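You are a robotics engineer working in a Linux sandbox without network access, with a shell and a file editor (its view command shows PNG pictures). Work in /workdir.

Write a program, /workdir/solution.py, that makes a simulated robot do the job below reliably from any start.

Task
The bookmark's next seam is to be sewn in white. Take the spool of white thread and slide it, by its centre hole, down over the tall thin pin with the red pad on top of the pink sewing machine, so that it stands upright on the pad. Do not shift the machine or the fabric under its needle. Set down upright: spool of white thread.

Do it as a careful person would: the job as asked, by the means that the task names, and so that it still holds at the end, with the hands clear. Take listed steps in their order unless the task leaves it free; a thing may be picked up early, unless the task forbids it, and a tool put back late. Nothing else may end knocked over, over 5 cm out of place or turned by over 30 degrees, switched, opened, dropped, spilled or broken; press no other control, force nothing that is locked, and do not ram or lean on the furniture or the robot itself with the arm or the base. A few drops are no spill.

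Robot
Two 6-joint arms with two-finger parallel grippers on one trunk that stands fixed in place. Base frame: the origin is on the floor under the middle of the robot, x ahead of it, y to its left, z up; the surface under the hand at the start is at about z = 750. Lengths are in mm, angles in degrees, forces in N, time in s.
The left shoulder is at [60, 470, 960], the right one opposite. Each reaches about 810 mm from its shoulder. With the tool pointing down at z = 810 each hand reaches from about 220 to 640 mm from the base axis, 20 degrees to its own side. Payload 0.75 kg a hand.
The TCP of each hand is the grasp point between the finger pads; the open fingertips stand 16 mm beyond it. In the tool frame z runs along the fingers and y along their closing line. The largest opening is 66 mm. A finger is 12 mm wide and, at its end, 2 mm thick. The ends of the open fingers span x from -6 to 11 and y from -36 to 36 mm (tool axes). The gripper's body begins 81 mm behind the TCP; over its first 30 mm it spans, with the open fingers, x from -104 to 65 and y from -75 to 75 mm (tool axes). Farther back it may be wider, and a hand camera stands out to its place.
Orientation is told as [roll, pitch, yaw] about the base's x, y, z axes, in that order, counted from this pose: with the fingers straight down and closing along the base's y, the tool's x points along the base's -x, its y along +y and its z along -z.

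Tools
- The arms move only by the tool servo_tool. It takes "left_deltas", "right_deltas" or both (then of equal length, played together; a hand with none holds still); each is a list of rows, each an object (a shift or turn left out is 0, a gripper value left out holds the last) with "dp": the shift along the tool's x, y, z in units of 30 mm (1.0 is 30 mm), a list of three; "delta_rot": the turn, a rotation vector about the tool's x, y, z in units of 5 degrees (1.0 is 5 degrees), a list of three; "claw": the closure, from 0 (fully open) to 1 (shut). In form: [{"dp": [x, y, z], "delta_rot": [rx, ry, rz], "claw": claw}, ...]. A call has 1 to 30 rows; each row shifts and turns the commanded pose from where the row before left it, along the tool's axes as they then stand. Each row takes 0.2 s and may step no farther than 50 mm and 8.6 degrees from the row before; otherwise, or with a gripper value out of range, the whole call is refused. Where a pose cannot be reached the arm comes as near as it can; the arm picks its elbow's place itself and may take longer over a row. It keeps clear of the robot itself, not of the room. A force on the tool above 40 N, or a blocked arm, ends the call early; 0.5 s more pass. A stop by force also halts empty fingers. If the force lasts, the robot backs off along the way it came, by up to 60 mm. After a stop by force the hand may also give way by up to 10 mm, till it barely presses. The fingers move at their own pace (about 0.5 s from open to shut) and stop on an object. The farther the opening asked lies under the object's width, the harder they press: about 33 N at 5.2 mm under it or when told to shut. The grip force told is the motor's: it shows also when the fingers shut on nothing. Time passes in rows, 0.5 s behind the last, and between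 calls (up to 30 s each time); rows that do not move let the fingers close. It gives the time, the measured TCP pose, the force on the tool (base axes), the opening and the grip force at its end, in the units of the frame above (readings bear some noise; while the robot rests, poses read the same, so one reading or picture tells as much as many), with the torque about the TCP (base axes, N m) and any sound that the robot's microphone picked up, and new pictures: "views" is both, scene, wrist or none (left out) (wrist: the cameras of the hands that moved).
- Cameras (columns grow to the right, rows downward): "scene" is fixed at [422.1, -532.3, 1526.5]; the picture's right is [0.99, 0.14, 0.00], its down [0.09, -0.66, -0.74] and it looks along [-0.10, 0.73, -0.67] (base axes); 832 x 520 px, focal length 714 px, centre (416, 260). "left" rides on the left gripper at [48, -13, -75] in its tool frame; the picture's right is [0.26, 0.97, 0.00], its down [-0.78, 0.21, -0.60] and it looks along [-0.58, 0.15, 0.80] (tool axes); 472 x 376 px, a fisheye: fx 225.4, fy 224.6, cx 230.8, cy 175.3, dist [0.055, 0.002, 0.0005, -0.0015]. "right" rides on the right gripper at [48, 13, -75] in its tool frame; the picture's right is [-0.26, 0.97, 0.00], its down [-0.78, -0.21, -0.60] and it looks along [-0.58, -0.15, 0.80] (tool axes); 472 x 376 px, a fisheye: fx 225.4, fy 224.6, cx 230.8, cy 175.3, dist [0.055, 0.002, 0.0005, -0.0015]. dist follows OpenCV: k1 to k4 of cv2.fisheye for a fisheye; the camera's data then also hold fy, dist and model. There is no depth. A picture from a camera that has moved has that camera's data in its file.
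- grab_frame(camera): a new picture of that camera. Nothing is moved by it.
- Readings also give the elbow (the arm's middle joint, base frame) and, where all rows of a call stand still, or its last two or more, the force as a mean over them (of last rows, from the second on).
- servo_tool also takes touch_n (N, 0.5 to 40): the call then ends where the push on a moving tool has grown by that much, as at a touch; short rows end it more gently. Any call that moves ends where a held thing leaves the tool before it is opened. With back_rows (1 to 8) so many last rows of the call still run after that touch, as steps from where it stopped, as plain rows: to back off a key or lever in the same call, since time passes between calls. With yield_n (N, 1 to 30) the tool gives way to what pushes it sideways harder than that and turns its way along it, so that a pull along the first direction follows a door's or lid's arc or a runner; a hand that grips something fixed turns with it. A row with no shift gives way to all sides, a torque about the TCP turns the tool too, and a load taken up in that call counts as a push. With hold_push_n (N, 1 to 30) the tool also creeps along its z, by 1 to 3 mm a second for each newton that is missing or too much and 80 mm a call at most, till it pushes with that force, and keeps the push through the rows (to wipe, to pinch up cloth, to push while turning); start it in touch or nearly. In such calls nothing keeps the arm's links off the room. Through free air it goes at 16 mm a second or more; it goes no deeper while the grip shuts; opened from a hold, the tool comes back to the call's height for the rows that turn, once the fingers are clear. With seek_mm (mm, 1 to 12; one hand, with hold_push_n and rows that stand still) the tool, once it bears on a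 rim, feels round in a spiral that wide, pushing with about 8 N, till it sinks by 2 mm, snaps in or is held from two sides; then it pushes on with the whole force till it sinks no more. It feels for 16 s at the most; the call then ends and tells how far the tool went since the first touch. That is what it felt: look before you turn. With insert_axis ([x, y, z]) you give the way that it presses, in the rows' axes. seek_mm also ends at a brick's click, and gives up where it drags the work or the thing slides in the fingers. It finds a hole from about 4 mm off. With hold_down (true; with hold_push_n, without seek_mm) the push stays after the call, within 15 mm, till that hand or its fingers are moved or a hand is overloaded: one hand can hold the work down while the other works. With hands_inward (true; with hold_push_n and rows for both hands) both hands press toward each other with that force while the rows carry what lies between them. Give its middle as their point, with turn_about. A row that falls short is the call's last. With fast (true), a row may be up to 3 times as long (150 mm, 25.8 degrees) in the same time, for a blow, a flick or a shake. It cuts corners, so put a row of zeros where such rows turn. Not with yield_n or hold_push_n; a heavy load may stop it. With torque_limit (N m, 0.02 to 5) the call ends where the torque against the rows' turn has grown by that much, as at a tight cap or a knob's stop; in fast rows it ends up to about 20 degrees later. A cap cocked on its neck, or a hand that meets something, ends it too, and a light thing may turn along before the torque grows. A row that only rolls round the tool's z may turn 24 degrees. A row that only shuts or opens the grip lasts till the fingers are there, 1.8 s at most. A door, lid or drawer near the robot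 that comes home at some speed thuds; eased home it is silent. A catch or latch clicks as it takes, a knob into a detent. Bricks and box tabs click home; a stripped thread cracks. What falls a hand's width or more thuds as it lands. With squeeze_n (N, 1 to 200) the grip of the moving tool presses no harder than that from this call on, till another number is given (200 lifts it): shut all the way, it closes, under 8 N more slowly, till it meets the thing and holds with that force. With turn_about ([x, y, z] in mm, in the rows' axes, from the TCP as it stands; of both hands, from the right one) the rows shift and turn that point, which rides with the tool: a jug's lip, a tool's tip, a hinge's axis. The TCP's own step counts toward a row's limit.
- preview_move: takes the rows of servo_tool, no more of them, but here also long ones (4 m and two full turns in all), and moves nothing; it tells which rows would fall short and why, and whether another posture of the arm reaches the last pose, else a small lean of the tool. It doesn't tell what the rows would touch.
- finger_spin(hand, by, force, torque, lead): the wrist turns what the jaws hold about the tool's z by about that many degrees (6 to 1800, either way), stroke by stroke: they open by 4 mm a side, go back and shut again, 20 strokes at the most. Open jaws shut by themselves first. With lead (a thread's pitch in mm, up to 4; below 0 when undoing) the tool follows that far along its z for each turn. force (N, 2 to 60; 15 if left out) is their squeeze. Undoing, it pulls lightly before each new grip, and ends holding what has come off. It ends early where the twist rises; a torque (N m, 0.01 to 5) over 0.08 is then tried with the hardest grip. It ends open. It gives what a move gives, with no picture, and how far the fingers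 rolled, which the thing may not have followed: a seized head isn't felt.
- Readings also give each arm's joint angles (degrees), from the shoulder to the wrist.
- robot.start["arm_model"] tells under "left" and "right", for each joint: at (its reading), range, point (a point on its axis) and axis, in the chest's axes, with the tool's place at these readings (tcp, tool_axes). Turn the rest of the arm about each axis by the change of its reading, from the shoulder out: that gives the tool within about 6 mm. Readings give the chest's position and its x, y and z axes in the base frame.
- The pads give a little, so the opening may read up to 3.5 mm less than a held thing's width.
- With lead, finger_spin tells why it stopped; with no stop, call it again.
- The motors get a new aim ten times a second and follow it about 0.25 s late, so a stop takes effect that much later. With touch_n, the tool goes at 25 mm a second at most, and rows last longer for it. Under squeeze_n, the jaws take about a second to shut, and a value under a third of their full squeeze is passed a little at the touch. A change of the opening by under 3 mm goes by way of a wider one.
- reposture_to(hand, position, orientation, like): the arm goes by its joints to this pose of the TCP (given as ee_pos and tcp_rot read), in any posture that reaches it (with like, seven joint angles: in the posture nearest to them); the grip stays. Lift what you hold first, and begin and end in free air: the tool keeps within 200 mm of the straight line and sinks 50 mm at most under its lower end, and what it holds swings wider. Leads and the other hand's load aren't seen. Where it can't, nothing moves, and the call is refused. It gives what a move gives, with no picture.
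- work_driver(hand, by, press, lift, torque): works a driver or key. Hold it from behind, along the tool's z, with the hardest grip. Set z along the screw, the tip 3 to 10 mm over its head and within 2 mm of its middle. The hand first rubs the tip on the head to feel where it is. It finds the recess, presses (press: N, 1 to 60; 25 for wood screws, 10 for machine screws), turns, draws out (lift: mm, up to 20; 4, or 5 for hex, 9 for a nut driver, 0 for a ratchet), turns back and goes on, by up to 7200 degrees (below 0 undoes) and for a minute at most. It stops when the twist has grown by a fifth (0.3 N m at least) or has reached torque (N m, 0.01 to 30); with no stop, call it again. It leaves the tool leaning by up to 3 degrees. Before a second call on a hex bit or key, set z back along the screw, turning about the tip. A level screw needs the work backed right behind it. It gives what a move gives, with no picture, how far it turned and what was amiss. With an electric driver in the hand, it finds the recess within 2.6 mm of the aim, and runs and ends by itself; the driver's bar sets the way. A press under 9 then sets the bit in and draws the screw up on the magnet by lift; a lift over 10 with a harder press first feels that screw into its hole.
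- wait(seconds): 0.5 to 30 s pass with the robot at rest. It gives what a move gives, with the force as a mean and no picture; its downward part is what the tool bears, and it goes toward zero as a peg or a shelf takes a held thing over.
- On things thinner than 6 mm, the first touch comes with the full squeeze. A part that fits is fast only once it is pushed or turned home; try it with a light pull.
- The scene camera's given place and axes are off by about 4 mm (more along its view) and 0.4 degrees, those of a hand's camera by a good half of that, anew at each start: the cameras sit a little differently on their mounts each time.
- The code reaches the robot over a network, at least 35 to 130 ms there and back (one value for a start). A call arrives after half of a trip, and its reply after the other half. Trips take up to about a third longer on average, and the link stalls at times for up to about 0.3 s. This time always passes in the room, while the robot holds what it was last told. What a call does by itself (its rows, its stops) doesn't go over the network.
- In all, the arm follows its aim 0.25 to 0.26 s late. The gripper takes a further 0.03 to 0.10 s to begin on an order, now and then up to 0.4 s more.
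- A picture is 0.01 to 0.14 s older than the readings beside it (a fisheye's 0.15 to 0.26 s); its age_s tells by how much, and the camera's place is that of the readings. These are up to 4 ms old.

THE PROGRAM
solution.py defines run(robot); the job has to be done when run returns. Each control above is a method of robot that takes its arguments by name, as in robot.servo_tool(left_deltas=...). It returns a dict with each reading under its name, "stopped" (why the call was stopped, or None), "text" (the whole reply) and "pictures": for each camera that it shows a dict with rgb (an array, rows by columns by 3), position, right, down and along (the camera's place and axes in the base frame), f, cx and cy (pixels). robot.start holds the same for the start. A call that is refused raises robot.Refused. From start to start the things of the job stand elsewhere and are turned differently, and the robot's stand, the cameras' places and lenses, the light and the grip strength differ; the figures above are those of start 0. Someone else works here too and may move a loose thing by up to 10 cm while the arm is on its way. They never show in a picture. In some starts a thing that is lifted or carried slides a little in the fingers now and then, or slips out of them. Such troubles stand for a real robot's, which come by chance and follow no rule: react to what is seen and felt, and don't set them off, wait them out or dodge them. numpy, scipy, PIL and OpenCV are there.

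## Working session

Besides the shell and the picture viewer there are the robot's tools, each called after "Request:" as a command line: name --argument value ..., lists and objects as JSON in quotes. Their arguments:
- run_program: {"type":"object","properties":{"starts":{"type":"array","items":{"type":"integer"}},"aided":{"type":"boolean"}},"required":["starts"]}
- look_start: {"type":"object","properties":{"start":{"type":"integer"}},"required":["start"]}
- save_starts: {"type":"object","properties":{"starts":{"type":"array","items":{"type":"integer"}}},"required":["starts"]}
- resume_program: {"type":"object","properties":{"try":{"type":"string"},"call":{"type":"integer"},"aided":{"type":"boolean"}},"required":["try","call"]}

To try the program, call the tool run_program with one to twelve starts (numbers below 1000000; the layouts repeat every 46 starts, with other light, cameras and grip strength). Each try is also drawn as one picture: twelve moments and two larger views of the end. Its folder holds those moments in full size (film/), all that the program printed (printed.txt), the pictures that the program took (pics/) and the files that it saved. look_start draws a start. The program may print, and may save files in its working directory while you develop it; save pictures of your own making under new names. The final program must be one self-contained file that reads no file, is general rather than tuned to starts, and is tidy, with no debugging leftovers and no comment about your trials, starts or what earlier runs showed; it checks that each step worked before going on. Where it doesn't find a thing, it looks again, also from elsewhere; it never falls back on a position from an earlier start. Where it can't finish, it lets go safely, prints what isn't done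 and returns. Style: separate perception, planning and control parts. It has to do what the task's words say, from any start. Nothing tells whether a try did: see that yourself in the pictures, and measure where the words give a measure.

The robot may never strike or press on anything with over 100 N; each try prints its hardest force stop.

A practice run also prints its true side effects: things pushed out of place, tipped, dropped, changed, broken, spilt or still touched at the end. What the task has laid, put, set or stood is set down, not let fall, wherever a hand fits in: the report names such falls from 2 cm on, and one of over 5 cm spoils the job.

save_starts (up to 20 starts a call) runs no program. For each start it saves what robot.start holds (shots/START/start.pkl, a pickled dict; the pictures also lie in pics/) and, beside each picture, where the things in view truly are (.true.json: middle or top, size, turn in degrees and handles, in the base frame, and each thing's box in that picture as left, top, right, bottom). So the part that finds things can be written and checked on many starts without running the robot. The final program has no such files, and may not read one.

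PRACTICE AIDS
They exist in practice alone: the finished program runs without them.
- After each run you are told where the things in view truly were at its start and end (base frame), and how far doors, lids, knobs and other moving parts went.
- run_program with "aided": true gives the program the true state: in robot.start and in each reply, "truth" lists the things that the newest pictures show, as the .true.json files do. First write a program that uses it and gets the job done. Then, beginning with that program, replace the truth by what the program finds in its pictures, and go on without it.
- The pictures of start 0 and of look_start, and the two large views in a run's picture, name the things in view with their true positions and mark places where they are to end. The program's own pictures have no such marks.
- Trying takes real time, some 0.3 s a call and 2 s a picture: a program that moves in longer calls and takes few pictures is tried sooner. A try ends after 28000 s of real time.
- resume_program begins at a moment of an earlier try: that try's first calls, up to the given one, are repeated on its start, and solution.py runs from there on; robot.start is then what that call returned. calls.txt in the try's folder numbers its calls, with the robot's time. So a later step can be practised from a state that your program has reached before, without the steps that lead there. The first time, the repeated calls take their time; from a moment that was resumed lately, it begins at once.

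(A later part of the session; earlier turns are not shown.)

Request:
run_program --starts '[78,65,75,43,44,45]' --aided true

```text
start 78: the program ran to its end; ended at 127 s after 109 calls; force stops 0; side effects: none; picture: runs/018_start78/film.png
truly, at the start (base frame, mm): spool of white thread middle [299.0, -120.0, 771.0], turned 85.0 degrees; spool pin top [572.0, 10.0, 969.0], turned -90.0 degrees; thread tension knob middle [516.0, 50.0, 924.0], turned to 135.0 degrees (shut 0.0, open 270.0); spindle cap middle [517.0, 1.0, 925.0], turned -90.0 degrees; top thread bobbin middle [525.0, 1.0, 924.0], turned -90.0 degrees; sewing light button middle [535.0, -42.0, 930.0], slid to -0.0 (shut 0.0, open 2.0); bobbin winder spindle middle [572.0, -32.0, 974.0], turned to -0.0 degrees (shut 0.0, open 360.0); speed switch middle [528.0, -51.0, 905.0], slid to 0.0 (shut 0.0, open 10.0); handwheel middle [566.0, -93.0, 908.0], turned to -0.0 degrees (shut 0.0, open 360.0); start and stop button middle [521.0, -50.0, 854.0], slid to -0.0 (shut 0.0, open 2.0); sewing machine middle [564.0, 29.0, 879.0], turned -90.0 degrees; bobbin cover middle [535.0, 80.0, 802.0], slid to 0.0 (shut 0.0, open 34.0); presser foot lever middle [608.0, 77.0, 859.0], turned to -0.0 degrees (shut 0.0, open 75.0); presser foot middle [575.0, 79.0, 820.0], slid to 0.5 (shut 0.0, open 7.0); dotted fabric piece middle [561.0, 114.0, 802.0], its own corners [[517.0, 155.0, 795.0], [517.0, 73.0, 804.0], [605.0, 73.0, 804.0], [605.0, 154.0, 790.0]], 96% lying open; floral fabric piece middle [562.0, 115.0, 800.0], its own corners [[518.0, 154.0, 788.0], [518.0, 74.0, 803.0], [606.0, 74.0, 803.0], [606.0, 154.0, 789.0]], 98% lying open
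truly, at the end (base frame, mm): spool of white thread middle [572.0, 10.0, 990.0], turned 53.0 degrees; spool pin top [572.0, 10.0, 969.0], turned -90.0 degrees; thread take-up lever middle [538.0, 67.0, 942.0], turned to 0.1 degrees (shut 0.0, open 60.0); thread tension knob middle [516.0, 50.0, 924.0], turned to 135.0 degrees (shut 0.0, open 270.0); handwheel middle [566.0, -93.0, 908.0], turned to -0.0 degrees (shut 0.0, open 360.0); sewing light button middle [535.0, -42.0, 930.0], slid to -0.0 (shut 0.0, open 2.0); speed switch middle [528.0, -51.0, 905.0], slid to 0.0 (shut 0.0, open 10.0); bobbin winder spindle middle [572.0, -32.0, 974.0], turned to -0.0 degrees (shut 0.0, open 360.0)
truly, parts that move: thread tension knob turns from 0 (shut) to 270 (open) degrees: 135 at the start, 135 to 135 on the way, 135 at the end; sewing light button slides from 0 (shut) to 2 (open) mm: -0 at the start, -0 to -0 on the way, -0 at the end; bobbin winder spindle turns from 0 (shut) to 360 (open) degrees: -0 at the start, -0 to -0 on the way, -0 at the end; speed switch slides from 0 (shut) to 10 (open) mm: 0 at the start, 0 to 0 on the way, 0 at the end; handwheel turns from 0 (shut) to 360 (open) degrees: -0 at the start, -0 to -0 on the way, -0 at the end; start and stop button slides from 0 (shut) to 2 (open) mm: -0 at the start, -0 to -0 on the way, -0 at the end; bobbin cover slides from 0 (shut) to 34 (open) mm: 0 at the start, 0 to 0 on the way, 0 at the end; presser foot lever turns from 0 (shut) to 75 (open) degrees: -0 at the start, -0 to -0 on the way, -0 at the end
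Trying again: the left arm can't go that way
Done: the spool of white thread stands on the pad, over the pin.

start 65: the program ran to its end; ended at 139 s after 108 calls; force stops 0; side effects: none; picture: runs/018_start65/film.png
truly, at the start (base frame, mm): spool of white thread middle [271.0, -38.0, 771.0], turned 124.0 degrees; spool pin top [522.0, 60.0, 969.0], turned -90.0 degrees; thread tension knob middle [466.0, 100.0, 924.0], turned to 135.0 degrees (shut 0.0, open 270.0); spindle cap middle [467.0, 51.0, 925.0], turned -90.0 degrees; top thread bobbin middle [475.0, 51.0, 924.0], turned -90.0 degrees; bobbin winder spindle middle [522.0, 18.0, 974.0], turned to -0.0 degrees (shut 0.0, open 360.0); handwheel middle [516.0, -43.0, 908.0], turned to -0.0 degrees (shut 0.0, open 360.0); start and stop button middle [471.0, 0.0, 854.0], slid to -0.0 (shut 0.0, open 2.0); bobbin cover middle [484.0, 130.0, 802.0], slid to 0.0 (shut 0.0, open 34.0); presser foot lever middle [558.0, 127.0, 859.0], turned to -0.0 degrees (shut 0.0, open 75.0); sewing machine middle [514.0, 79.0, 879.0], turned -90.0 degrees; presser foot middle [525.0, 129.0, 820.0], slid to 0.5 (shut 0.0, open 7.0); dotted fabric piece middle [511.0, 164.0, 802.0], its own corners [[467.0, 205.0, 795.0], [467.0, 123.0, 804.0], [555.0, 123.0, 804.0], [554.0, 204.0, 790.0]], 96% lying open; floral fabric piece middle [512.0, 165.0, 800.0], its own corners [[468.0, 204.0, 788.0], [468.0, 124.0, 803.0], [556.0, 124.0, 803.0], [556.0, 205.0, 789.0]], 98% lying open; lint brush middle [441.0, -116.0, 754.0], turned -82.0 degrees
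truly, at the end (base frame, mm): spool of white thread middle [522.0, 60.0, 990.0], turned -180.0 degrees; spool pin top [522.0, 60.0, 969.0], turned -90.0 degrees; thread take-up lever middle [488.0, 117.0, 941.0], turned to 0.4 degrees (shut 0.0, open 60.0); thread tension knob middle [466.0, 100.0, 924.0], turned to 135.0 degrees (shut 0.0, open 270.0); spindle cap middle [467.0, 51.0, 925.0], turned -90.0 degrees; top thread bobbin middle [475.0, 51.0, 924.0], turned -90.0 degrees; needle bar middle [520.0, 129.0, 854.0], slid to 0.5 (shut 0.0, open 15.0); checked cotton middle [545.0, -425.0, 764.0], its own corners [[462.0, -322.0, 768.0], [459.0, -516.0, 763.0], [616.0, -523.0, 763.0], [619.0, -329.0, 764.0]], 100% lying open; wool pressing mat middle [540.0, -420.0, 756.0], turned -90.0 degrees; dotted fabric piece middle [511.0, 164.0, 802.0], its own corners [[467.0, 205.0, 795.0], [467.0, 123.0, 804.0], [555.0, 123.0, 804.0], [554.0, 204.0, 790.0]], 96% lying open; floral fabric piece middle [512.0, 165.0, 800.0], its own corners [[468.0, 204.0, 788.0], [468.0, 124.0, 803.0], [556.0, 124.0, 803.0], [556.0, 205.0, 789.0]], 98% lying open; presser foot lever middle [558.0, 128.0, 859.0], turned to -0.0 degrees (shut 0.0, open 75.0); bobbin winder spindle middle [522.0, 18.0, 974.0], turned to -0.0 degrees (shut 0.0, open 360.0); bobbin cover middle [484.0, 130.0, 802.0], slid to 0.0 (shut 0.0, open 34.0); handwheel middle [516.0, -43.0, 908.0], turned to -0.0 degrees (shut 0.0, open 360.0); presser foot middle [525.0, 129.0, 820.0], slid to 0.5 (shut 0.0, open 7.0)
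truly, parts that move: thread tension knob turns from 0 (shut) to 270 (open) degrees: 135 at the start, 135 to 135 on the way, 135 at the end; bobbin winder spindle turns from 0 (shut) to 360 (open) degrees: -0 at the start, -0 to -0 on the way, -0 at the end; handwheel turns from 0 (shut) to 360 (open) degrees: -0 at the start, -0 to -0 on the way, -0 at the end; start and stop button slides from 0 (shut) to 2 (open) mm: -0 at the start, -0 to -0 on the way, -0 at the end; bobbin cover slides from 0 (shut) to 34 (open) mm: 0 at the start, 0 to 0 on the way, 0 at the end; presser foot lever turns from 0 (shut) to 75 (open) degrees: -0 at the start, -0 to -0 on the way, -0 at the end; presser foot slides from 0 (shut) to 7 (open) mm: 0.5 at the start, 0.5 to 0.5 on the way, 0.5 at the end; speed switch slides from 0 (shut) to 10 (open) mm: 0 at the start, 0 to 0 on the way, 0 at the end
Trying again: the spool is no longer where it was
Done: the spool of white thread stands on the pad, over the pin.

start 75: the program ran to its end; ended at 107 s after 93 calls; force stops 0; side effects: none; picture: runs/018_start75/film.png
truly, at the start (base frame, mm): spool of white thread middle [273.0, -32.0, 771.0], turned -174.0 degrees; spool pin top [472.0, 10.0, 969.0], turned -90.0 degrees; sewing light button middle [435.0, -42.0, 930.0], slid to -0.0 (shut 0.0, open 2.0); bobbin winder spindle middle [472.0, -32.0, 974.0], turned to -0.0 degrees (shut 0.0, open 360.0); spindle cap middle [417.0, 1.0, 925.0], turned -90.0 degrees; top thread bobbin middle [425.0, 1.0, 924.0], turned -90.0 degrees; thread tension knob middle [416.0, 50.0, 924.0], turned to 135.0 degrees (shut 0.0, open 270.0); handwheel middle [466.0, -93.0, 908.0], turned to -0.0 degrees (shut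 0.0, open 360.0); start and stop button middle [421.0, -50.0, 854.0], slid to -0.0 (shut 0.0, open 2.0); sewing machine middle [464.0, 29.0, 879.0], turned -90.0 degrees; presser foot lever middle [508.0, 77.0, 859.0], turned to -0.0 degrees (shut 0.0, open 75.0); lint brush middle [391.0, -166.0, 754.0], turned -82.0 degrees; bobbin cover middle [435.0, 80.0, 802.0], slid to 0.0 (shut 0.0, open 34.0); presser foot middle [475.0, 79.0, 820.0], slid to 0.5 (shut 0.0, open 7.0); dotted fabric piece middle [461.0, 114.0, 802.0], its own corners [[417.0, 155.0, 795.0], [417.0, 73.0, 804.0], [505.0, 73.0, 804.0], [505.0, 154.0, 790.0]], 96% lying open; floral fabric piece middle [462.0, 115.0, 800.0], its own corners [[418.0, 154.0, 788.0], [418.0, 74.0, 803.0], [506.0, 74.0, 803.0], [506.0, 154.0, 789.0]], 98% lying open
truly, at the end (base frame, mm): spool of white thread middle [472.0, 11.0, 990.0], turned 124.0 degrees; spool pin top [472.0, 10.0, 969.0], turned -90.0 degrees; thread take-up lever middle [438.0, 67.0, 941.0], turned to 0.3 degrees (shut 0.0, open 60.0); handwheel middle [466.0, -93.0, 908.0], turned to -0.0 degrees (shut 0.0, open 360.0); thread tension knob middle [416.0, 50.0, 924.0], turned to 135.0 degrees (shut 0.0, open 270.0); sewing light button middle [435.0, -42.0, 930.0], slid to -0.0 (shut 0.0, open 2.0); bobbin winder spindle middle [472.0, -32.0, 974.0], turned to -0.0 degrees (shut 0.0, open 360.0); speed switch middle [428.0, -51.0, 905.0], slid to 0.0 (shut 0.0, open 10.0); checked cotton middle [495.0, -475.0, 764.0], its own corners [[412.0, -372.0, 768.0], [409.0, -566.0, 763.0], [566.0, -573.0, 763.0], [569.0, -379.0, 764.0]], 100% lying open; wool pressing mat middle [490.0, -470.0, 756.0], turned -90.0 degrees; pin dish middle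 [530.0, 380.0, 756.0], turned -90.0 degrees; needle bar middle [470.0, 79.0, 854.0], slid to 0.1 (shut 0.0, open 15.0); lint brush middle [391.0, -166.0, 754.0], turned -82.0 degrees; empty bobbin middle [529.0, 490.0, 760.0], turned -90.0 degrees; yellow-headed pin middle [458.0, 119.0, 805.0], turned -89.0 degrees; start and stop button middle [421.0, -50.0, 854.0], slid to -0.0 (shut 0.0, open 2.0)
truly, parts that move: sewing light button slides from 0 (shut) to 2 (open) mm: -0 at the start, -0 to -0 on the way, -0 at the end; bobbin winder spindle turns from 0 (shut) to 360 (open) degrees: -0 at the start, -0 to -0 on the way, -0 at the end; thread tension knob turns from 0 (shut) to 270 (open) degrees: 135 at the start, 135 to 135 on the way, 135 at the end; handwheel turns from 0 (shut) to 360 (open) degrees: -0 at the start, -0 to -0 on the way, -0 at the end; start and stop button slides from 0 (shut) to 2 (open) mm: -0 at the start, -0 to -0 on the way, -0 at the end; presser foot lever turns from 0 (shut) to 75 (open) degrees: -0 at the start, -0 to -0 on the way, -0 at the end; bobbin cover slides from 0 (shut) to 34 (open) mm: 0 at the start, 0 to 0 on the way, 0 at the end; presser foot slides from 0 (shut) to 7 (open) mm: 0.5 at the start, 0.5 to 0.6 on the way, 0.5 at the end
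Done: the spool of white thread stands on the pad, over the pin.

start 43: the program ran to its end; ended at 103 s after 84 calls; force stops 0; side effects: none; picture: runs/018_start43/film.png
truly, at the start (base frame, mm): spool of white thread middle [306.0, -51.0, 771.0], turned -3.0 degrees; spool pin top [472.0, 60.0, 969.0], turned -90.0 degrees; thread tension knob middle [416.0, 100.0, 924.0], turned to 135.0 degrees (shut 0.0, open 270.0); spindle cap middle [417.0, 51.0, 925.0], turned -90.0 degrees; top thread bobbin middle [425.0, 51.0, 924.0], turned -90.0 degrees; bobbin winder spindle middle [472.0, 18.0, 974.0], turned to -0.0 degrees (shut 0.0, open 360.0); sewing light button middle [435.0, 8.0, 930.0], slid to -0.0 (shut 0.0, open 2.0); speed switch middle [428.0, -1.0, 905.0], slid to 0.0 (shut 0.0, open 10.0); handwheel middle [466.0, -43.0, 908.0], turned to -0.0 degrees (shut 0.0, open 360.0); start and stop button middle [421.0, 0.0, 854.0], slid to -0.0 (shut 0.0, open 2.0); sewing machine middle [464.0, 79.0, 879.0], turned -90.0 degrees; bobbin cover middle [434.0, 130.0, 802.0], slid to 0.0 (shut 0.0, open 34.0); presser foot middle [475.0, 129.0, 820.0], slid to 0.5 (shut 0.0, open 7.0); dotted fabric piece middle [461.0, 164.0, 802.0], its own corners [[417.0, 205.0, 795.0], [417.0, 123.0, 804.0], [505.0, 123.0, 804.0], [504.0, 204.0, 790.0]], 96% lying open; lint brush middle [391.0, -116.0, 754.0], turned -82.0 degrees
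truly, at the end (base frame, mm): spool of white thread middle [473.0, 60.0, 990.0], turned 29.0 degrees; spool pin top [472.0, 60.0, 969.0], turned -90.0 degrees; thread take-up lever middle [438.0, 117.0, 942.0], turned to 0.1 degrees (shut 0.0, open 60.0); thread tension knob middle [416.0, 100.0, 924.0], turned to 135.0 degrees (shut 0.0, open 270.0); spindle cap middle [417.0, 51.0, 925.0], turned -90.0 degrees; top thread bobbin middle [425.0, 51.0, 924.0], turned -90.0 degrees; dotted fabric piece middle [461.0, 164.0, 802.0], its own corners [[417.0, 205.0, 795.0], [417.0, 123.0, 804.0], [505.0, 123.0, 804.0], [504.0, 204.0, 790.0]], 97% lying open; floral fabric piece middle [462.0, 165.0, 800.0], its own corners [[418.0, 204.0, 788.0], [418.0, 124.0, 803.0], [506.0, 124.0, 803.0], [506.0, 204.0, 788.0]], 98% lying open; bobbin winder spindle middle [472.0, 18.0, 974.0], turned to -0.0 degrees (shut 0.0, open 360.0); presser foot middle [475.0, 129.0, 820.0], slid to 0.5 (shut 0.0, open 7.0); bobbin cover middle [435.0, 130.0, 802.0], slid to 0.0 (shut 0.0, open 34.0); pin dish middle [530.0, 430.0, 756.0], turned -90.0 degrees; handwheel middle [466.0, -43.0, 908.0], turned to -0.0 degrees (shut 0.0, open 360.0); sewing light button middle [435.0, 8.0, 930.0], slid to -0.0 (shut 0.0, open 2.0); speed switch middle [428.0, -1.0, 905.0], slid to 0.0 (shut 0.0, open 10.0); empty bobbin middle [529.0, 540.0, 760.0], turned -90.0 degrees
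truly, parts that move: thread tension knob turns from 0 (shut) to 270 (open) degrees: 135 at the start, 135 to 135 on the way, 135 at the end; bobbin winder spindle turns from 0 (shut) to 360 (open) degrees: -0 at the start, -0 to -0 on the way, -0 at the end; sewing light button slides from 0 (shut) to 2 (open) mm: -0 at the start, -0 to -0 on the way, -0 at the end; speed switch slides from 0 (shut) to 10 (open) mm: 0 at the start, 0 to 0 on the way, 0 at the end; handwheel turns from 0 (shut) to 360 (open) degrees: -0 at the start, -0 to -0 on the way, -0 at the end; start and stop button slides from 0 (shut) to 2 (open) mm: -0 at the start, -0 to -0 on the way, -0 at the end; bobbin cover slides from 0 (shut) to 34 (open) mm: 0 at the start, 0 to 0 on the way, 0 at the end; presser foot slides from 0 (shut) to 7 (open) mm: 0.5 at the start, 0.5 to 0.5 on the way, 0.5 at the end
Done: the spool of white thread stands on the pad, over the pin.

start 44: the program ran to its end; ended at 109 s after 100 calls; force stops 0; side effects: none; picture: runs/018_start44/film.png
truly, at the start (base frame, mm): spool of white thread middle [386.0, -107.0, 771.0], turned -166.0 degrees; spool pin top [522.0, 60.0, 969.0], turned -90.0 degrees; thread tension knob middle [466.0, 100.0, 924.0], turned to 135.0 degrees (shut 0.0, open 270.0); spindle cap middle [467.0, 51.0, 925.0], turned -90.0 degrees; top thread bobbin middle [475.0, 51.0, 924.0], turned -90.0 degrees; sewing light button middle [485.0, 8.0, 930.0], slid to -0.0 (shut 0.0, open 2.0); bobbin winder spindle middle [522.0, 18.0, 974.0], turned to -0.0 degrees (shut 0.0, open 360.0); handwheel middle [516.0, -43.0, 908.0], turned to -0.0 degrees (shut 0.0, open 360.0); start and stop button middle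 [471.0, 0.0, 854.0], slid to -0.0 (shut 0.0, open 2.0); sewing machine middle [514.0, 79.0, 879.0], turned -90.0 degrees; bobbin cover middle [485.0, 130.0, 802.0], slid to 0.0 (shut 0.0, open 34.0); presser foot lever middle [558.0, 127.0, 859.0], turned to -0.0 degrees (shut 0.0, open 75.0); presser foot middle [525.0, 129.0, 820.0], slid to 0.5 (shut 0.0, open 7.0); lint brush middle [441.0, -116.0, 754.0], turned -82.0 degrees; dotted fabric piece middle [511.0, 164.0, 802.0], its own corners [[467.0, 205.0, 795.0], [467.0, 123.0, 804.0], [555.0, 123.0, 804.0], [555.0, 204.0, 790.0]], 96% lying open; floral fabric piece middle [512.0, 165.0, 800.0], its own corners [[468.0, 204.0, 788.0], [468.0, 124.0, 803.0], [556.0, 124.0, 803.0], [556.0, 204.0, 789.0]], 98% lying open
truly, at the end (base frame, mm): spool of white thread middle [522.0, 59.0, 990.0], turned -147.0 degrees; spool pin top [522.0, 60.0, 969.0], turned -90.0 degrees; thread take-up lever middle [488.0, 117.0, 941.0], turned to 0.4 degrees (shut 0.0, open 60.0); thread tension knob middle [466.0, 100.0, 924.0], turned to 135.0 degrees (shut 0.0, open 270.0); spindle cap middle [467.0, 51.0, 925.0], turned -90.0 degrees; top thread bobbin middle [475.0, 51.0, 924.0], turned -90.0 degrees; checked cotton middle [545.0, -425.0, 764.0], its own corners [[462.0, -322.0, 768.0], [459.0, -516.0, 763.0], [616.0, -523.0, 763.0], [619.0, -329.0, 764.0]], 100% lying open; dotted fabric piece middle [511.0, 164.0, 802.0], its own corners [[467.0, 205.0, 795.0], [467.0, 123.0, 804.0], [555.0, 123.0, 804.0], [555.0, 204.0, 789.0]], 96% lying open; floral fabric piece middle [512.0, 165.0, 800.0], its own corners [[468.0, 204.0, 789.0], [468.0, 124.0, 803.0], [556.0, 124.0, 803.0], [556.0, 204.0, 788.0]], 98% lying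 open; wool pressing mat middle [540.0, -420.0, 756.0], turned -90.0 degrees; presser foot lever middle [558.0, 127.0, 859.0], turned to -0.0 degrees (shut 0.0, open 75.0); bobbin winder spindle middle [522.0, 18.0, 974.0], turned to 0.0 degrees (shut 0.0, open 360.0); bobbin cover middle [485.0, 130.0, 802.0], slid to 0.0 (shut 0.0, open 34.0); presser foot middle [525.0, 129.0, 820.0], slid to 0.5 (shut 0.0, open 7.0); handwheel middle [516.0, -43.0, 908.0], turned to 0.0 degrees (shut 0.0, open 360.0); sewing light button middle [485.0, 8.0, 930.0], slid to -0.0 (shut 0.0, open 2.0)
truly, parts that move: thread tension knob turns from 0 (shut) to 270 (open) degrees: 135 at the start, 135 to 135 on the way, 135 at the end; sewing light button slides from 0 (shut) to 2 (open) mm: -0 at the start, -0 to -0 on the way, -0 at the end; bobbin winder spindle turns from 0 (shut) to 360 (open) degrees: -0 at the start, -0 to -0 on the way, 0 at the end; handwheel turns from 0 (shut) to 360 (open) degrees: -0 at the start, -0 to -0 on the way, 0 at the end; start and stop button slides from 0 (shut) to 2 (open) mm: -0 at the start, -0 to -0 on the way, -0 at the end; bobbin cover slides from 0 (shut) to 34 (open) mm: 0 at the start, 0 to 0 on the way, 0 at the end; presser foot lever turns from 0 (shut) to 75 (open) degrees: -0 at the start, -0 to -0 on the way, -0 at the end; presser foot slides from 0 (shut) to 7 (open) mm: 0.5 at the start, 0.5 to 0.5 on the way, 0.5 at the end
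Done: the spool of white thread stands on the pad, over the pin.

start 45: the program ran to its end; ended at 108 s after 98 calls; force stops 0; side effects: none; picture: runs/018_start45/film.png
truly, at the start (base frame, mm): spool of white thread middle [331.0, 40.0, 771.0], turned -94.0 degrees; spool pin top [472.0, 60.0, 969.0], turned -90.0 degrees; thread tension knob middle [416.0, 100.0, 924.0], turned to 135.0 degrees (shut 0.0, open 270.0); sewing light button middle [435.0, 8.0, 930.0], slid to -0.0 (shut 0.0, open 2.0); bobbin winder spindle middle [472.0, 18.0, 974.0], turned to -0.0 degrees (shut 0.0, open 360.0); spindle cap middle [417.0, 51.0, 925.0], turned -90.0 degrees; speed switch middle [428.0, -1.0, 905.0], slid to 0.0 (shut 0.0, open 10.0); top thread bobbin middle [425.0, 51.0, 924.0], turned -90.0 degrees; handwheel middle [466.0, -43.0, 908.0], turned to -0.0 degrees (shut 0.0, open 360.0); start and stop button middle [421.0, 0.0, 854.0], slid to -0.0 (shut 0.0, open 2.0); presser foot lever middle [508.0, 127.0, 859.0], turned to -0.0 degrees (shut 0.0, open 75.0); presser foot middle [475.0, 129.0, 820.0], slid to 0.5 (shut 0.0, open 7.0); dotted fabric piece middle [461.0, 164.0, 802.0], its own corners [[417.0, 205.0, 795.0], [417.0, 123.0, 804.0], [505.0, 123.0, 804.0], [504.0, 204.0, 790.0]], 96% lying open; bobbin cover middle [434.0, 130.0, 802.0], slid to 0.0 (shut 0.0, open 34.0); floral fabric piece middle [462.0, 165.0, 800.0], its own corners [[418.0, 204.0, 788.0], [418.0, 124.0, 803.0], [506.0, 124.0, 803.0], [506.0, 205.0, 789.0]], 98% lying open; sewing machine middle [464.0, 79.0, 879.0], turned -90.0 degrees
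truly, at the end (base frame, mm): spool of white thread middle [472.0, 60.0, 990.0], turned -79.0 degrees; spool pin top [472.0, 60.0, 969.0], turned -90.0 degrees; thread take-up lever middle [438.0, 117.0, 941.0], turned to 0.3 degrees (shut 0.0, open 60.0); thread tension knob middle [416.0, 100.0, 924.0], turned to 135.0 degrees (shut 0.0, open 270.0); spindle cap middle [417.0, 51.0, 925.0], turned -90.0 degrees; top thread bobbin middle [425.0, 51.0, 924.0], turned -90.0 degrees; checked cotton middle [495.0, -425.0, 764.0], its own corners [[412.0, -322.0, 768.0], [409.0, -516.0, 763.0], [566.0, -523.0, 763.0], [569.0, -329.0, 764.0]], 100% lying open; presser foot lever middle [508.0, 127.0, 859.0], turned to -0.0 degrees (shut 0.0, open 75.0); wool pressing mat middle [490.0, -420.0, 756.0], turned -90.0 degrees; dotted fabric piece middle [461.0, 164.0, 802.0], its own corners [[417.0, 205.0, 794.0], [417.0, 123.0, 804.0], [505.0, 123.0, 804.0], [505.0, 204.0, 790.0]], 96% lying open; floral fabric piece middle [462.0, 165.0, 800.0], its own corners [[418.0, 204.0, 788.0], [418.0, 124.0, 803.0], [506.0, 124.0, 803.0], [506.0, 205.0, 788.0]], 98% lying open; bobbin winder spindle middle [472.0, 18.0, 974.0], turned to -0.0 degrees (shut 0.0, open 360.0); presser foot middle [475.0, 129.0, 820.0], slid to 0.5 (shut 0.0, open 7.0); bobbin cover middle [435.0, 130.0, 802.0], slid to 0.0 (shut 0.0, open 34.0); handwheel middle [466.0, -43.0, 908.0], turned to -0.0 degrees (shut 0.0, open 360.0); pin dish middle [530.0, 430.0, 756.0], turned -90.0 degrees
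truly, parts that move: thread tension knob turns from 0 (shut) to 270 (open) degrees: 135 at the start, 135 to 135 on the way, 135 at the end; sewing light button slides from 0 (shut) to 2 (open) mm: -0 at the start, -0 to -0 on the way, -0 at the end; bobbin winder spindle turns from 0 (shut) to 360 (open) degrees: -0 at the start, -0 to -0 on the way, -0 at the end; speed switch slides from 0 (shut) to 10 (open) mm: 0 at the start, 0 to 0 on the way, 0 at the end; handwheel turns from 0 (shut) to 360 (open) degrees: -0 at the start, -0 to -0 on the way, -0 at the end; start and stop button slides from 0 (shut) to 2 (open) mm: -0 at the start, -0 to -0 on the way, -0 at the end; presser foot lever turns from 0 (shut) to 75 (open) degrees: -0 at the start, -0 to -0 on the way, -0 at the end; presser foot slides from 0 (shut) to 7 (open) mm: 0.5 at the start, 0.5 to 0.5 on the way, 0.5 at the end
Done: the spool of white thread stands on the pad, over the pin.
```

```bash
cd /workdir && ls && wc -l src/*.py && cat build.sh && cat dev/show.sh && cat dev/drop.py && cat dev/tail.py
```

```text
__pycache__
build.sh
dev
old
pics
runs
shots
solution.py
src
start0
view
   54 src/0_head.py
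  288 src/1_fit.py
  241 src/2_find.py
  159 src/2b_gauge.py
  126 src/3_kin.py
  299 src/4_plan.py
  140 src/5_arm.py
  206 src/6_hold.py
  219 src/7_job.py
 1732 total
#!/bin/bash
# build.sh dev|final
cd /workdir
if [ "$1" = final ]; then cat src/*.py | grep -v '#DBG' > solution.py; else cat src/*.py dev/tail.py > solution.py; fi
python -m pyflakes solution.py 2>/dev/null || python -m py_compile solution.py
#!/bin/bash
# compact log view
grep -v -e ' arm ' -e ' near ' -e ' search ' -e ' look ' -e ' grasp ' /workdir/runs/$1/out.txt | sed -e 's/ sd\[[^]]*\]//' -e 's/  */ /g' -e 's/\[ /[/g' -e 's/|[0-9]*\]/]/' | cut -c1-${2:-130}
_pick=Job.pick;_DROPS=[1]
def _pick2(self,spool):
    _pick(self,spool)
    if _DROPS[0]:
        _DROPS[0]-=1
        arm=self.hold.arm
        rng=np.random.default_rng(int(abs(spool.foot[1])*10))
        az=bearing(arm.rotation[:,2])
        with suppress(OutOfReach):
            arm.reach(arm.position+10*UP,leaning_tool(10,az))
            arm.reach(arm.position-25*UP,leaning_tool(-5,az+rng.uniform(-70,70)))
        arm.open()
        note('DROPPED',None)
        raise Setback('test drop')
Job.pick=_pick2
import pickle as _pk, sys as _sys, time as _time
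np.set_printoptions(suppress=True,precision=2,linewidth=220)
_LOG=[];_OUT=open('out.txt','w',buffering=1);_T=[0,0];_TRUTH=[None,None]
def note(tag,rod,**k):
    s=f'[{_T[1]}|{_T[0]:.0f}] {tag}'
    if tag=='arm':
        a=k['arm'];r=k['reply']
        s+=f" {a.name} p{a.position} q{a.joints} err{a.joints-a.aim} F{r[a.name+'_wrist_force']} w{a.opening} {r['stopped'] or ''}"
        k={}
    if rod is not None:
        s+=f' {rod.foot} lean{np.degrees(rod.axis[:2])}'
        if rod.cov is not None: s+=f' sd{np.sqrt(np.diag(rod.cov))*[1,1,1,57,57]}'
    for n,v in k.items():
        if isinstance(v,Rod): s+=f' {n}.q={v.quality:.2f}'
        elif isinstance(v,float): s+=f' {n}={v:.2f}'
        elif n!='view': s+=f' {n}={v}'
    if tag in('fused','held','near','look') and _TRUTH[0]: s+=f' TRUE {_TRUTH[0]}'
    _OUT.write(s+'\n')
    d=lambda r:None if r is None else (r.foot,r.axis,r.cov,r.quality)
    _LOG.append({'tag':tag,'call':_T[1],'rod':d(rod),'truth':_TRUTH[0],'pic':getattr(k.get('view'),'_pic',None),**{n:d(k[n]) for n in('pin','spool') if n in k}})
_vi=View.__init__
def _vinit(self,p): _vi(self,p);self._pic=p
View.__init__=_vinit
class _Proxy:
    def __init__(s,r):
        s._r=r;s.start=r.start;s.Refused=r.Refused;s.old=[]
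        if globals().get('REPLAY'):
            s.old=_pk.load(open(f'/workdir/runs/{REPLAY[0]}/log.pkl','rb'))['rec'][:REPLAY[1]+1];s.start=s.old[0][2]
        s.rec=[('start',{},s.start)]
    def __getattr__(s,n):
        def f(**k):
            try:
                if _T[1]+1<len(s.old):
                    o=s.old[_T[1]+1];assert o[0]==n,(o[0],n,_T[1]);r=o[2]
                    if isinstance(r,str): raise s.Refused(r)
                else: r=getattr(s._r,n)(**k)
            except s.Refused as e: _OUT.write(f'REFUSED {n} {e}\n');s.rec.append((n,k,str(e)));_T[1]+=1;raise
            _T[0]=r.get('t',_T[0]);_T[1]+=1;s.rec.append((n,k,r))
            for t in r.get('truth') or []:
                if t['name']=='spool of white thread': _TRUTH[0]=(t['centre'],t['tilt'])
                if t['name']=='sewing machine' and _TRUTH[1]!=(t['centre'],t['yaw'],t['tilt']): _TRUTH[1]=(t['centre'],t['yaw'],t['tilt']);_OUT.write(f'MACHINE {_TRUTH[1]}\n')
            return r
        return f
_run=run
def run(robot):
    p=_Proxy(robot);t0=_time.time()
    try: _run(p)
    finally:
        _pk.dump({'log':_LOG,'rec':p.rec},open('log.pkl','wb'));_OUT.write(f'real {_time.time()-t0:.0f}s cpu {_time.process_time():.0f}s\n')
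```

```bash
cd /workdir && cat src/7_job.py src/6_hold.py
```

```text
# ----------------------------------------------------------------------------
# Control: the job
# ----------------------------------------------------------------------------

ROUNDS = 14


class GiveUp(Exception):
    """The job can't be finished."""


class Job:
    def __init__(self, robot):
        self.robot = robot
        self.arms = {name: Arm(robot, name) for name in ("left", "right")}
        self.kins = {name: arm.kin for name, arm in self.arms.items()}
        self.parking = {name: parked(kin) for name, kin in self.kins.items()}
        self.room = None
        self.scene_pin = None       # the pin as the fixed camera has it
        self.hold = None
        self.failures = []          # (grasp, place of the spool) of the picks that did not work
        self.seated = False

    def scene(self):
        return View(self.robot.grab_frame(camera="scene")["pictures"]["scene"])

    def other(self, arm):
        return next(a for a in self.arms.values() if a is not arm)

    def route(self, arm, goal):
        if self.room is None:
            return [goal]
        return plan_route(arm.kin, self.room, arm.joints, goal, self.other(arm).balls(), arm.opening)

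    def travel(self, arm, goal):
        if arm.aim_known:
            with suppress(OutOfReach):
                return arm.go(self.route(arm, goal))
        arm.reposture(self.route(arm, goal))

    def park(self, arm):
        if not arm.aim_known or np.abs(arm.joints - self.parking[arm.name]).max() > 4.0:
            self.travel(arm, self.parking[arm.name])

    def overviews(self):
        """Pictures of the table, from ever more places."""
        yield self.scene()
        for arm in self.arms.values():
            if self.hold is None or self.hold.arm is not arm:
                yield arm.view()
                for q in lookouts(arm.kin, self.room):
                    self.travel(arm, q)
                    yield arm.view()
                    yield self.scene()
                self.park(arm)

    def spot_machine(self, view):
        """Take the machine's place from this picture, if it shows the pin clearly or where another one did."""
        pin = find_pin(view)
        if pin is None:
            return False
        confirmed = self.room is not None and np.linalg.norm(pin.foot - self.room.pad) < 70.0
        if pin.quality < (0.38 if confirmed else 0.47):
            return False
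        self.room = Room(pin.foot, machine_heading(view, pin))
        self.scene_pin = pin if view.dist is None else None
        note("room", pin, pin=pin, view=view, heading=self.room.heading)  #DBG
        return True

    def survey(self):
        """Find the machine, and park the arms so that they leave it and the table in view."""
        first = View(self.robot.start["pictures"]["scene"])
        if not self.spot_machine(first):
            for arm in self.arms.values():
                self.park(arm)
            if not any(self.spot_machine(view) for view in self.overviews()):
                raise GiveUp("the spool pin was not found")
        self.parking = {name: plan_parking(kin, self.room, first.eye) for name, kin in self.kins.items()}
        for arm in self.arms.values():
            self.park(arm)
        self.spot_machine(self.scene())

    def follow_machine(self):
        """Notice if the machine has been moved."""
        view = self.scene()
        pin = find_pin(view)
        if pin is not None and np.linalg.norm(pin.foot - self.room.pad) > 8.0:
            self.spot_machine(view)

    def search_spool(self):
        for view in self.overviews():
            spool = find_spool(view, self.room.hides)
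            note("search", spool, spool=spool, view=view)  #DBG
            if spool is not None:
                return spool
        raise GiveUp("the spool of white thread was not found")

    def pick(self, spool):
        """Close in on the spool by sight, grip it and lift it."""
        failed = [grasp for grasp, place in self.failures if np.linalg.norm(place - spool.at(SPOOL_HEIGHT / 2)) < 20.0]
        grasp = plan_grasp(self.kins, self.room, spool, failed)
        note("grasp", spool, grasp=grasp)  #DBG
        if grasp is None:
            raise GiveUp("the spool is out of reach")
        self.failures.append((grasp, spool.at(SPOOL_HEIGHT / 2)))
        arm = self.arms[grasp.hand]
        self.park(self.other(arm))
        arm.open(grasp.opening)
        self.travel(arm, arm.kin.solve(grasp.position(spool, LOOK_BACK), grasp.rotation()))
        view = arm.view()
        spool = find_spool(view, self.room.hides, spool)
        note("look", spool, spool=spool, view=view)  #DBG
        if spool is None:
            raise Setback("the spool is no longer where it was")
        self.hold = Hold(arm, close_in(arm, grasp, spool))
        self.hold.lift()
        self.failures.pop()

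    def set_down(self):
        """Stand the spool on a free spot from which it can be gripped well, or else put it back as it was."""
        hold, arm = self.hold, self.hold.arm
        self.park(arm)
        hold.look()
        view = self.scene()
        spots = [(cost + 20.0 * clutter(view, spot), spot) for cost, spot in spots_for_relay(self.kins, self.room)]
        above = plan_setting_down(arm.kin, self.room, hold.grip, spots) if hold.seen else None
        note("relay", None, above=above, spots=[(round(c, 1), s[:2].round()) for c, s in spots])  #DBG
        self.travel(arm, hold.lifted_at if above is None else above)
        if above is not None and hold.look()[1].axis[2] < np.cos(np.radians(8.0)):
            raise Setback("the spool has slid in the fingers")
        hold.lower_to_table()
        self.hold = None
        hold.release()
        self.park(arm)

    def put_on_pin(self, staging):
        hold, arm, watcher = self.hold, self.hold.arm, self.other(self.hold.arm)
        self.travel(arm, staging)
        if find_pin(hold.look()[0], self.room.pad) is None:
            raise Setback("the pin is not where it was")
        post = plan_watch(watcher.kin, self.room, arm.kin, grip_lean(hold.grip))
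        if post is not None:
            self.travel(watcher, post)
        threading = Threading(hold, PinGauge(self.room.pad, self.scene_pin),
                              lambda: {"watch": watcher.view(), "scene": self.scene()})
        threading.run()
        self.hold = None
        hold.release()
        self.seated = spool_on_pad(arm.view(), threading.tip - PIN_LENGTH * UP)
        self.park(watcher)
        self.park(arm)

    def regroup(self):
        """Draw both arms up and back, with the spool if it is still held."""
        if self.hold is not None and self.hold.felt():
            self.hold.arm.shut(FIRM_GRIP)
        if self.hold is not None and not self.hold.felt():
            self.hold = None
        for arm in sorted(self.arms.values(), key=lambda a: self.hold is not None and a is self.hold.arm):
            if arm.position[2] < CARRY_Z:
                with suppress(OutOfReach):
                    arm.reach(arm.position + 55.0 * UP, arm.rotation, step=8.0)
            self.park(arm)

    def advance(self):
        """Do the next step, as things stand."""
        if self.hold is None:
            if self.scene_pin is not None and spool_on_pad(self.scene(), self.scene_pin.foot):
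                self.seated = True
                return
            self.pick(self.search_spool())
        self.hold.look()
        self.follow_machine()
        staging = plan_staging(self.hold.arm.kin, self.room, self.hold.grip) if self.hold.seen else None
        if staging is None:
            self.set_down()
        else:
            self.put_on_pin(staging)

    def do(self):
        troubled = surveyed = False
        for _ in range(ROUNDS):
            try:
                if troubled:
                    self.regroup()
                    troubled = False
                if not surveyed:
                    self.survey()
                    surveyed = True
                if not self.seated:
                    self.advance()
                if self.seated:
                    return
            except (Setback, Stopped) as trouble:
                print("Trying again:", trouble)
                note("SETBACK " + str(trouble), None)  #DBG
                troubled = True
        raise GiveUp("too many attempts failed")

    def let_go(self):
        """After giving up: stand the spool on the table if it is held, and draw the arms back."""
        for _ in range(3):
            try:
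                self.regroup()
                if self.hold is not None:
                    self.set_down()
                return
            except (Setback, Stopped) as trouble:
                print("While letting go:", trouble)


def run(robot):
    job = Job(robot)
    try:
        job.do()
        print("Done: the spool of white thread stands on the pad, over the pin.")
    except GiveUp as reason:
        job.let_go()
        print("Not done: the spool of white thread is not on the pin, as", reason)
# ----------------------------------------------------------------------------
# Control: the spool in the hand, and threading it onto the pin
# ----------------------------------------------------------------------------

FIRM_GRIP, LIGHT_GRIP = 30.0, 5.0       # N


class Setback(Exception):
    """A step did not work out."""


def close_in(arm, grasp, spool):
    """Bring the open fingers round the spool, step by step and by sight; gives the spool as last seen."""
    spool = grasp.oriented(spool)
    if spool.lies():
        grasp = replace(grasp, azimuth=bearing(spool.axis))
    for back in (70.0, 35.0, 0.0, 0.0, 0.0):
        if np.linalg.norm(grasp.position(spool) - arm.position) < 2.5:
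            break
        arm.reach(grasp.position(spool, back), grasp.rotation())
        view = arm.view()
        sight = spool.foot - view.eye
        doubts = [spread(shift, lean, sight, shift + 1.0) for shift, lean in ((2.0, 2.0), (5.0, 3.0), (9.0, 3.0))]
        spool = track(view, spool_outline, spool, doubts)
        note("near", spool, spool=spool, view=view, miss=grasp.position(spool) - arm.position)  #DBG
        if spool.quality < 0.35:
            raise Setback("the spool is no longer where it was")
    if np.linalg.norm(grasp.position(spool) - arm.position) > 7.0:
        raise Setback("the hand did not reach the spool")
    return spool


class Hold:
    """The spool in a hand: its pose in the tool's frame, kept up to date by that hand's camera."""

    def __init__(self, arm, spool):
        self.arm = arm
        self.grip = spool.within(arm.position, arm.rotation)
        self.usual_quality = spool.quality
        self.seen = True        # whether the last look showed it clearly
        self.lifted_at = arm.joints
        self.friction = 0.0     # the most that the arm has pushed while creeping down through free air

    def spool(self):
        return self.grip.placed(self.arm.position, self.arm.rotation)

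    def felt(self):
        return 17.0 < self.arm.opening < 31.0

    def lift(self):
        self.arm.shut(FIRM_GRIP)
        if not self.felt():
            raise Setback("the grip missed the spool")
        self.arm.reach(self.arm.position + 40.0 * UP, self.arm.rotation)
        self.lifted_at = self.arm.joints

    def look(self):
        """Check the grip; gives the picture and the spool in it."""
        if not self.felt():
            raise Setback("the spool is not in the hand")
        arm, view = self.arm, self.arm.view()
        spool = find_held_spool(view, self.spool(), arm.position, arm.rotation[:, 1], self.usual_quality)
        self.seen = spool.quality > 0.3
        if self.seen:
            self.grip = spool.within(arm.position, arm.rotation)
        note("held", spool, spool=spool, view=view, grip=self.grip.foot, lean=grip_lean(self.grip))  #DBG
        return view, spool

    def creep(self, error, drop, free=False):
        """A fine step down that also works off a sideways error; `free` where nothing can be touched yet."""
        self.arm.creep(self.spool().foot, 0.6 * np.clip(error, -3.0, 3.0), drop)
        if free:
            self.friction = max(self.friction, min(self.arm.push(), 5.0))

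    def load(self):
        """About how hard (N) the spool bears on something while it creeps down."""
        return self.arm.push() - self.friction

    def lower_to_table(self):
        start = self.spool().foot
        for _ in range(45):
            foot = self.spool().foot
            self.creep((start - foot)[:2], 2.5 if self.load() < 0.5 else 1.3, free=start[2] - foot[2] < 12.0)
            note("    lower", None, way=start - self.spool().foot, load=float(self.load()))  #DBG
            if self.load() > 4.5:
                return
            if foot[2] < TABLE_Z - 25.0:
                break
        raise Setback("the spool did not meet the table")

    def release(self):
        """Let go where the spool stands and draw the fingers out."""
        arm = self.arm
        arm.relax()
        arm.open(46.0)
        arm.reach(arm.position - 45.0 * arm.rotation[:, 2] + 8.0 * UP, arm.rotation, step=8.0)


class Threading:
    """Brings the held spool's hole over the pin and slides it down to the pad."""
    HOVER = 20.0        # over the pin's tip, where the spool's lean is set
    TARGETS = [(0.0, 0.0)] * 2 + [radius * heading(angle)[:2] for radius, angle in (
        (2.0, 0), (2.0, 180), (2.0, 90), (2.0, 270), (3.5, 45), (3.5, 225), (3.5, 135), (3.5, 315))]

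    def __init__(self, hold, gauge, other_views):
        self.hold, self.arm, self.gauge, self.other_views = hold, hold.arm, gauge, other_views
        self.tip = None             # where the arm's readings have the pin's tip
        self.levelling = None       # the turn from the spool's read axis to its seen one

    def measure(self):
        """The spool's pose from the pin's tip, as the cameras see it."""
        view, spool = self.hold.look()
        offset = self.gauge.measure(view, spool, self.other_views()) if self.hold.seen else None
        if offset is None:
            raise Setback("the spool and the pin are not both in sight")
        spool = self.hold.spool()
        self.tip, self.levelling = spool.foot - offset.foot, swing(spool.axis, offset.axis)
        return offset

    def offset(self):
        """The same pose, by the arm's readings since the last look."""
        spool = self.hold.spool()
        return Rod(spool.foot - self.tip, self.levelling @ spool.axis)

    def height(self):
        return self.offset().foot[2]

    def lean_error(self, offset):
        wanted = axis_for_descent(self.arm.kin, self.arm.joints, self.hold.spool().foot, offset.foot)
        note("lean error", None, e=np.degrees(offset.axis - wanted)[:2], wanted=np.degrees(wanted[:2]))  #DBG
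        return np.degrees(np.linalg.norm(offset.axis - wanted))

    def approach(self):
        """Bring the spool roughly over the pin, at the right lean."""
        kin = self.arm.kin
        for attempt in range(6):
            offset = self.measure()
            if not fits_on_pin(self.hold.grip):
                raise Setback("the spool has slid in the fingers")
            if (np.linalg.norm(offset.foot[:2]) < 6.0 and 10.0 < offset.foot[2] < 28.0
                    and self.lean_error(offset) < 1.5 + 0.3 * attempt):
                return
            foot = self.hold.spool().foot
            wanted = Rod(self.HOVER * UP, axis_for_descent(kin, self.arm.joints, foot, self.HOVER * UP))
            self.arm.go([shifted_joints(kin, self.arm.joints, foot, offset, wanted)], step=8.0)
        raise Setback("the spool did not come to rest over the pin")

    def error(self, target):
        """The sideways way to the target, of the middle of as much of the hole as the pin fills."""
        return target - self.offset().at(max(-self.height(), 0.0) / 2)[:2]

    def steer(self, target, drop):
        self.hold.creep(self.error(target), drop, free=self.height() > 8.0)
        note("    steer", None, off=self.offset().foot, load=float(self.hold.load()))  #DBG

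    def come_down(self, target):
        """Come down to just above the tip."""
        for _ in range(25):
            height = self.height()
            if (height < 7.5 and np.linalg.norm(self.error(target)) < 1.0) or self.hold.load() > 4.5:
                break
            self.steer(target, min(2.5, height - 5.0) if height > 6.0 else 0.0)

    def enter(self, target):
        """Feel for the hole; whether the pin is in it."""
        for _ in range(30):
            if self.height() < -6.0 or self.hold.load() > 4.5:
                break
            lined_up = np.linalg.norm(self.error(target)) < 0.9
            self.steer(target, 1.3 if lined_up or not -2.0 < self.height() < 4.0 else 0.0)
        offset = self.measure()
        return offset.foot[2] < -4.0 and np.linalg.norm(offset.foot[:2]) < 5.0

    def sink(self, goal):
        """Slide down the pin to that height, or until the spool bears on something."""
        for _ in range(30):
            near_pad = self.height() < 3.5 - PIN_LENGTH
            if self.height() < goal or self.hold.load() > (2.5 if near_pad else 5.0):
                break
            self.steer(np.zeros(2), 2.5 if self.hold.load() < 0.0 and not near_pad else 1.3)

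    def slide_down(self):
        """Lower the spool to the pad in a light grip, in which the pin can right it; whether it got there."""
        self.arm.shut(LIGHT_GRIP)
        self.sink(-18.0)
        self.measure()
        self.sink(-PIN_LENGTH - 4.0)
        self.hold.look()
        note("down", self.offset(), load=float(self.hold.load()))  #DBG
        return self.height() < 16.0 - PIN_LENGTH

    def lift_off(self):
        self.arm.relax()
        self.arm.shut(FIRM_GRIP)
        self.arm.reach(self.arm.position + max(self.HOVER - self.height(), 0.0) * UP, self.arm.rotation, step=5.0)

    def run(self):
        for target in np.array(self.TARGETS):
            self.approach()
            self.come_down(target)
            if self.lean_error(self.measure()) < 3.5 and self.enter(target) and self.slide_down():
                return
            self.lift_off()
        raise Setback("the pin did not go into the hole")
```

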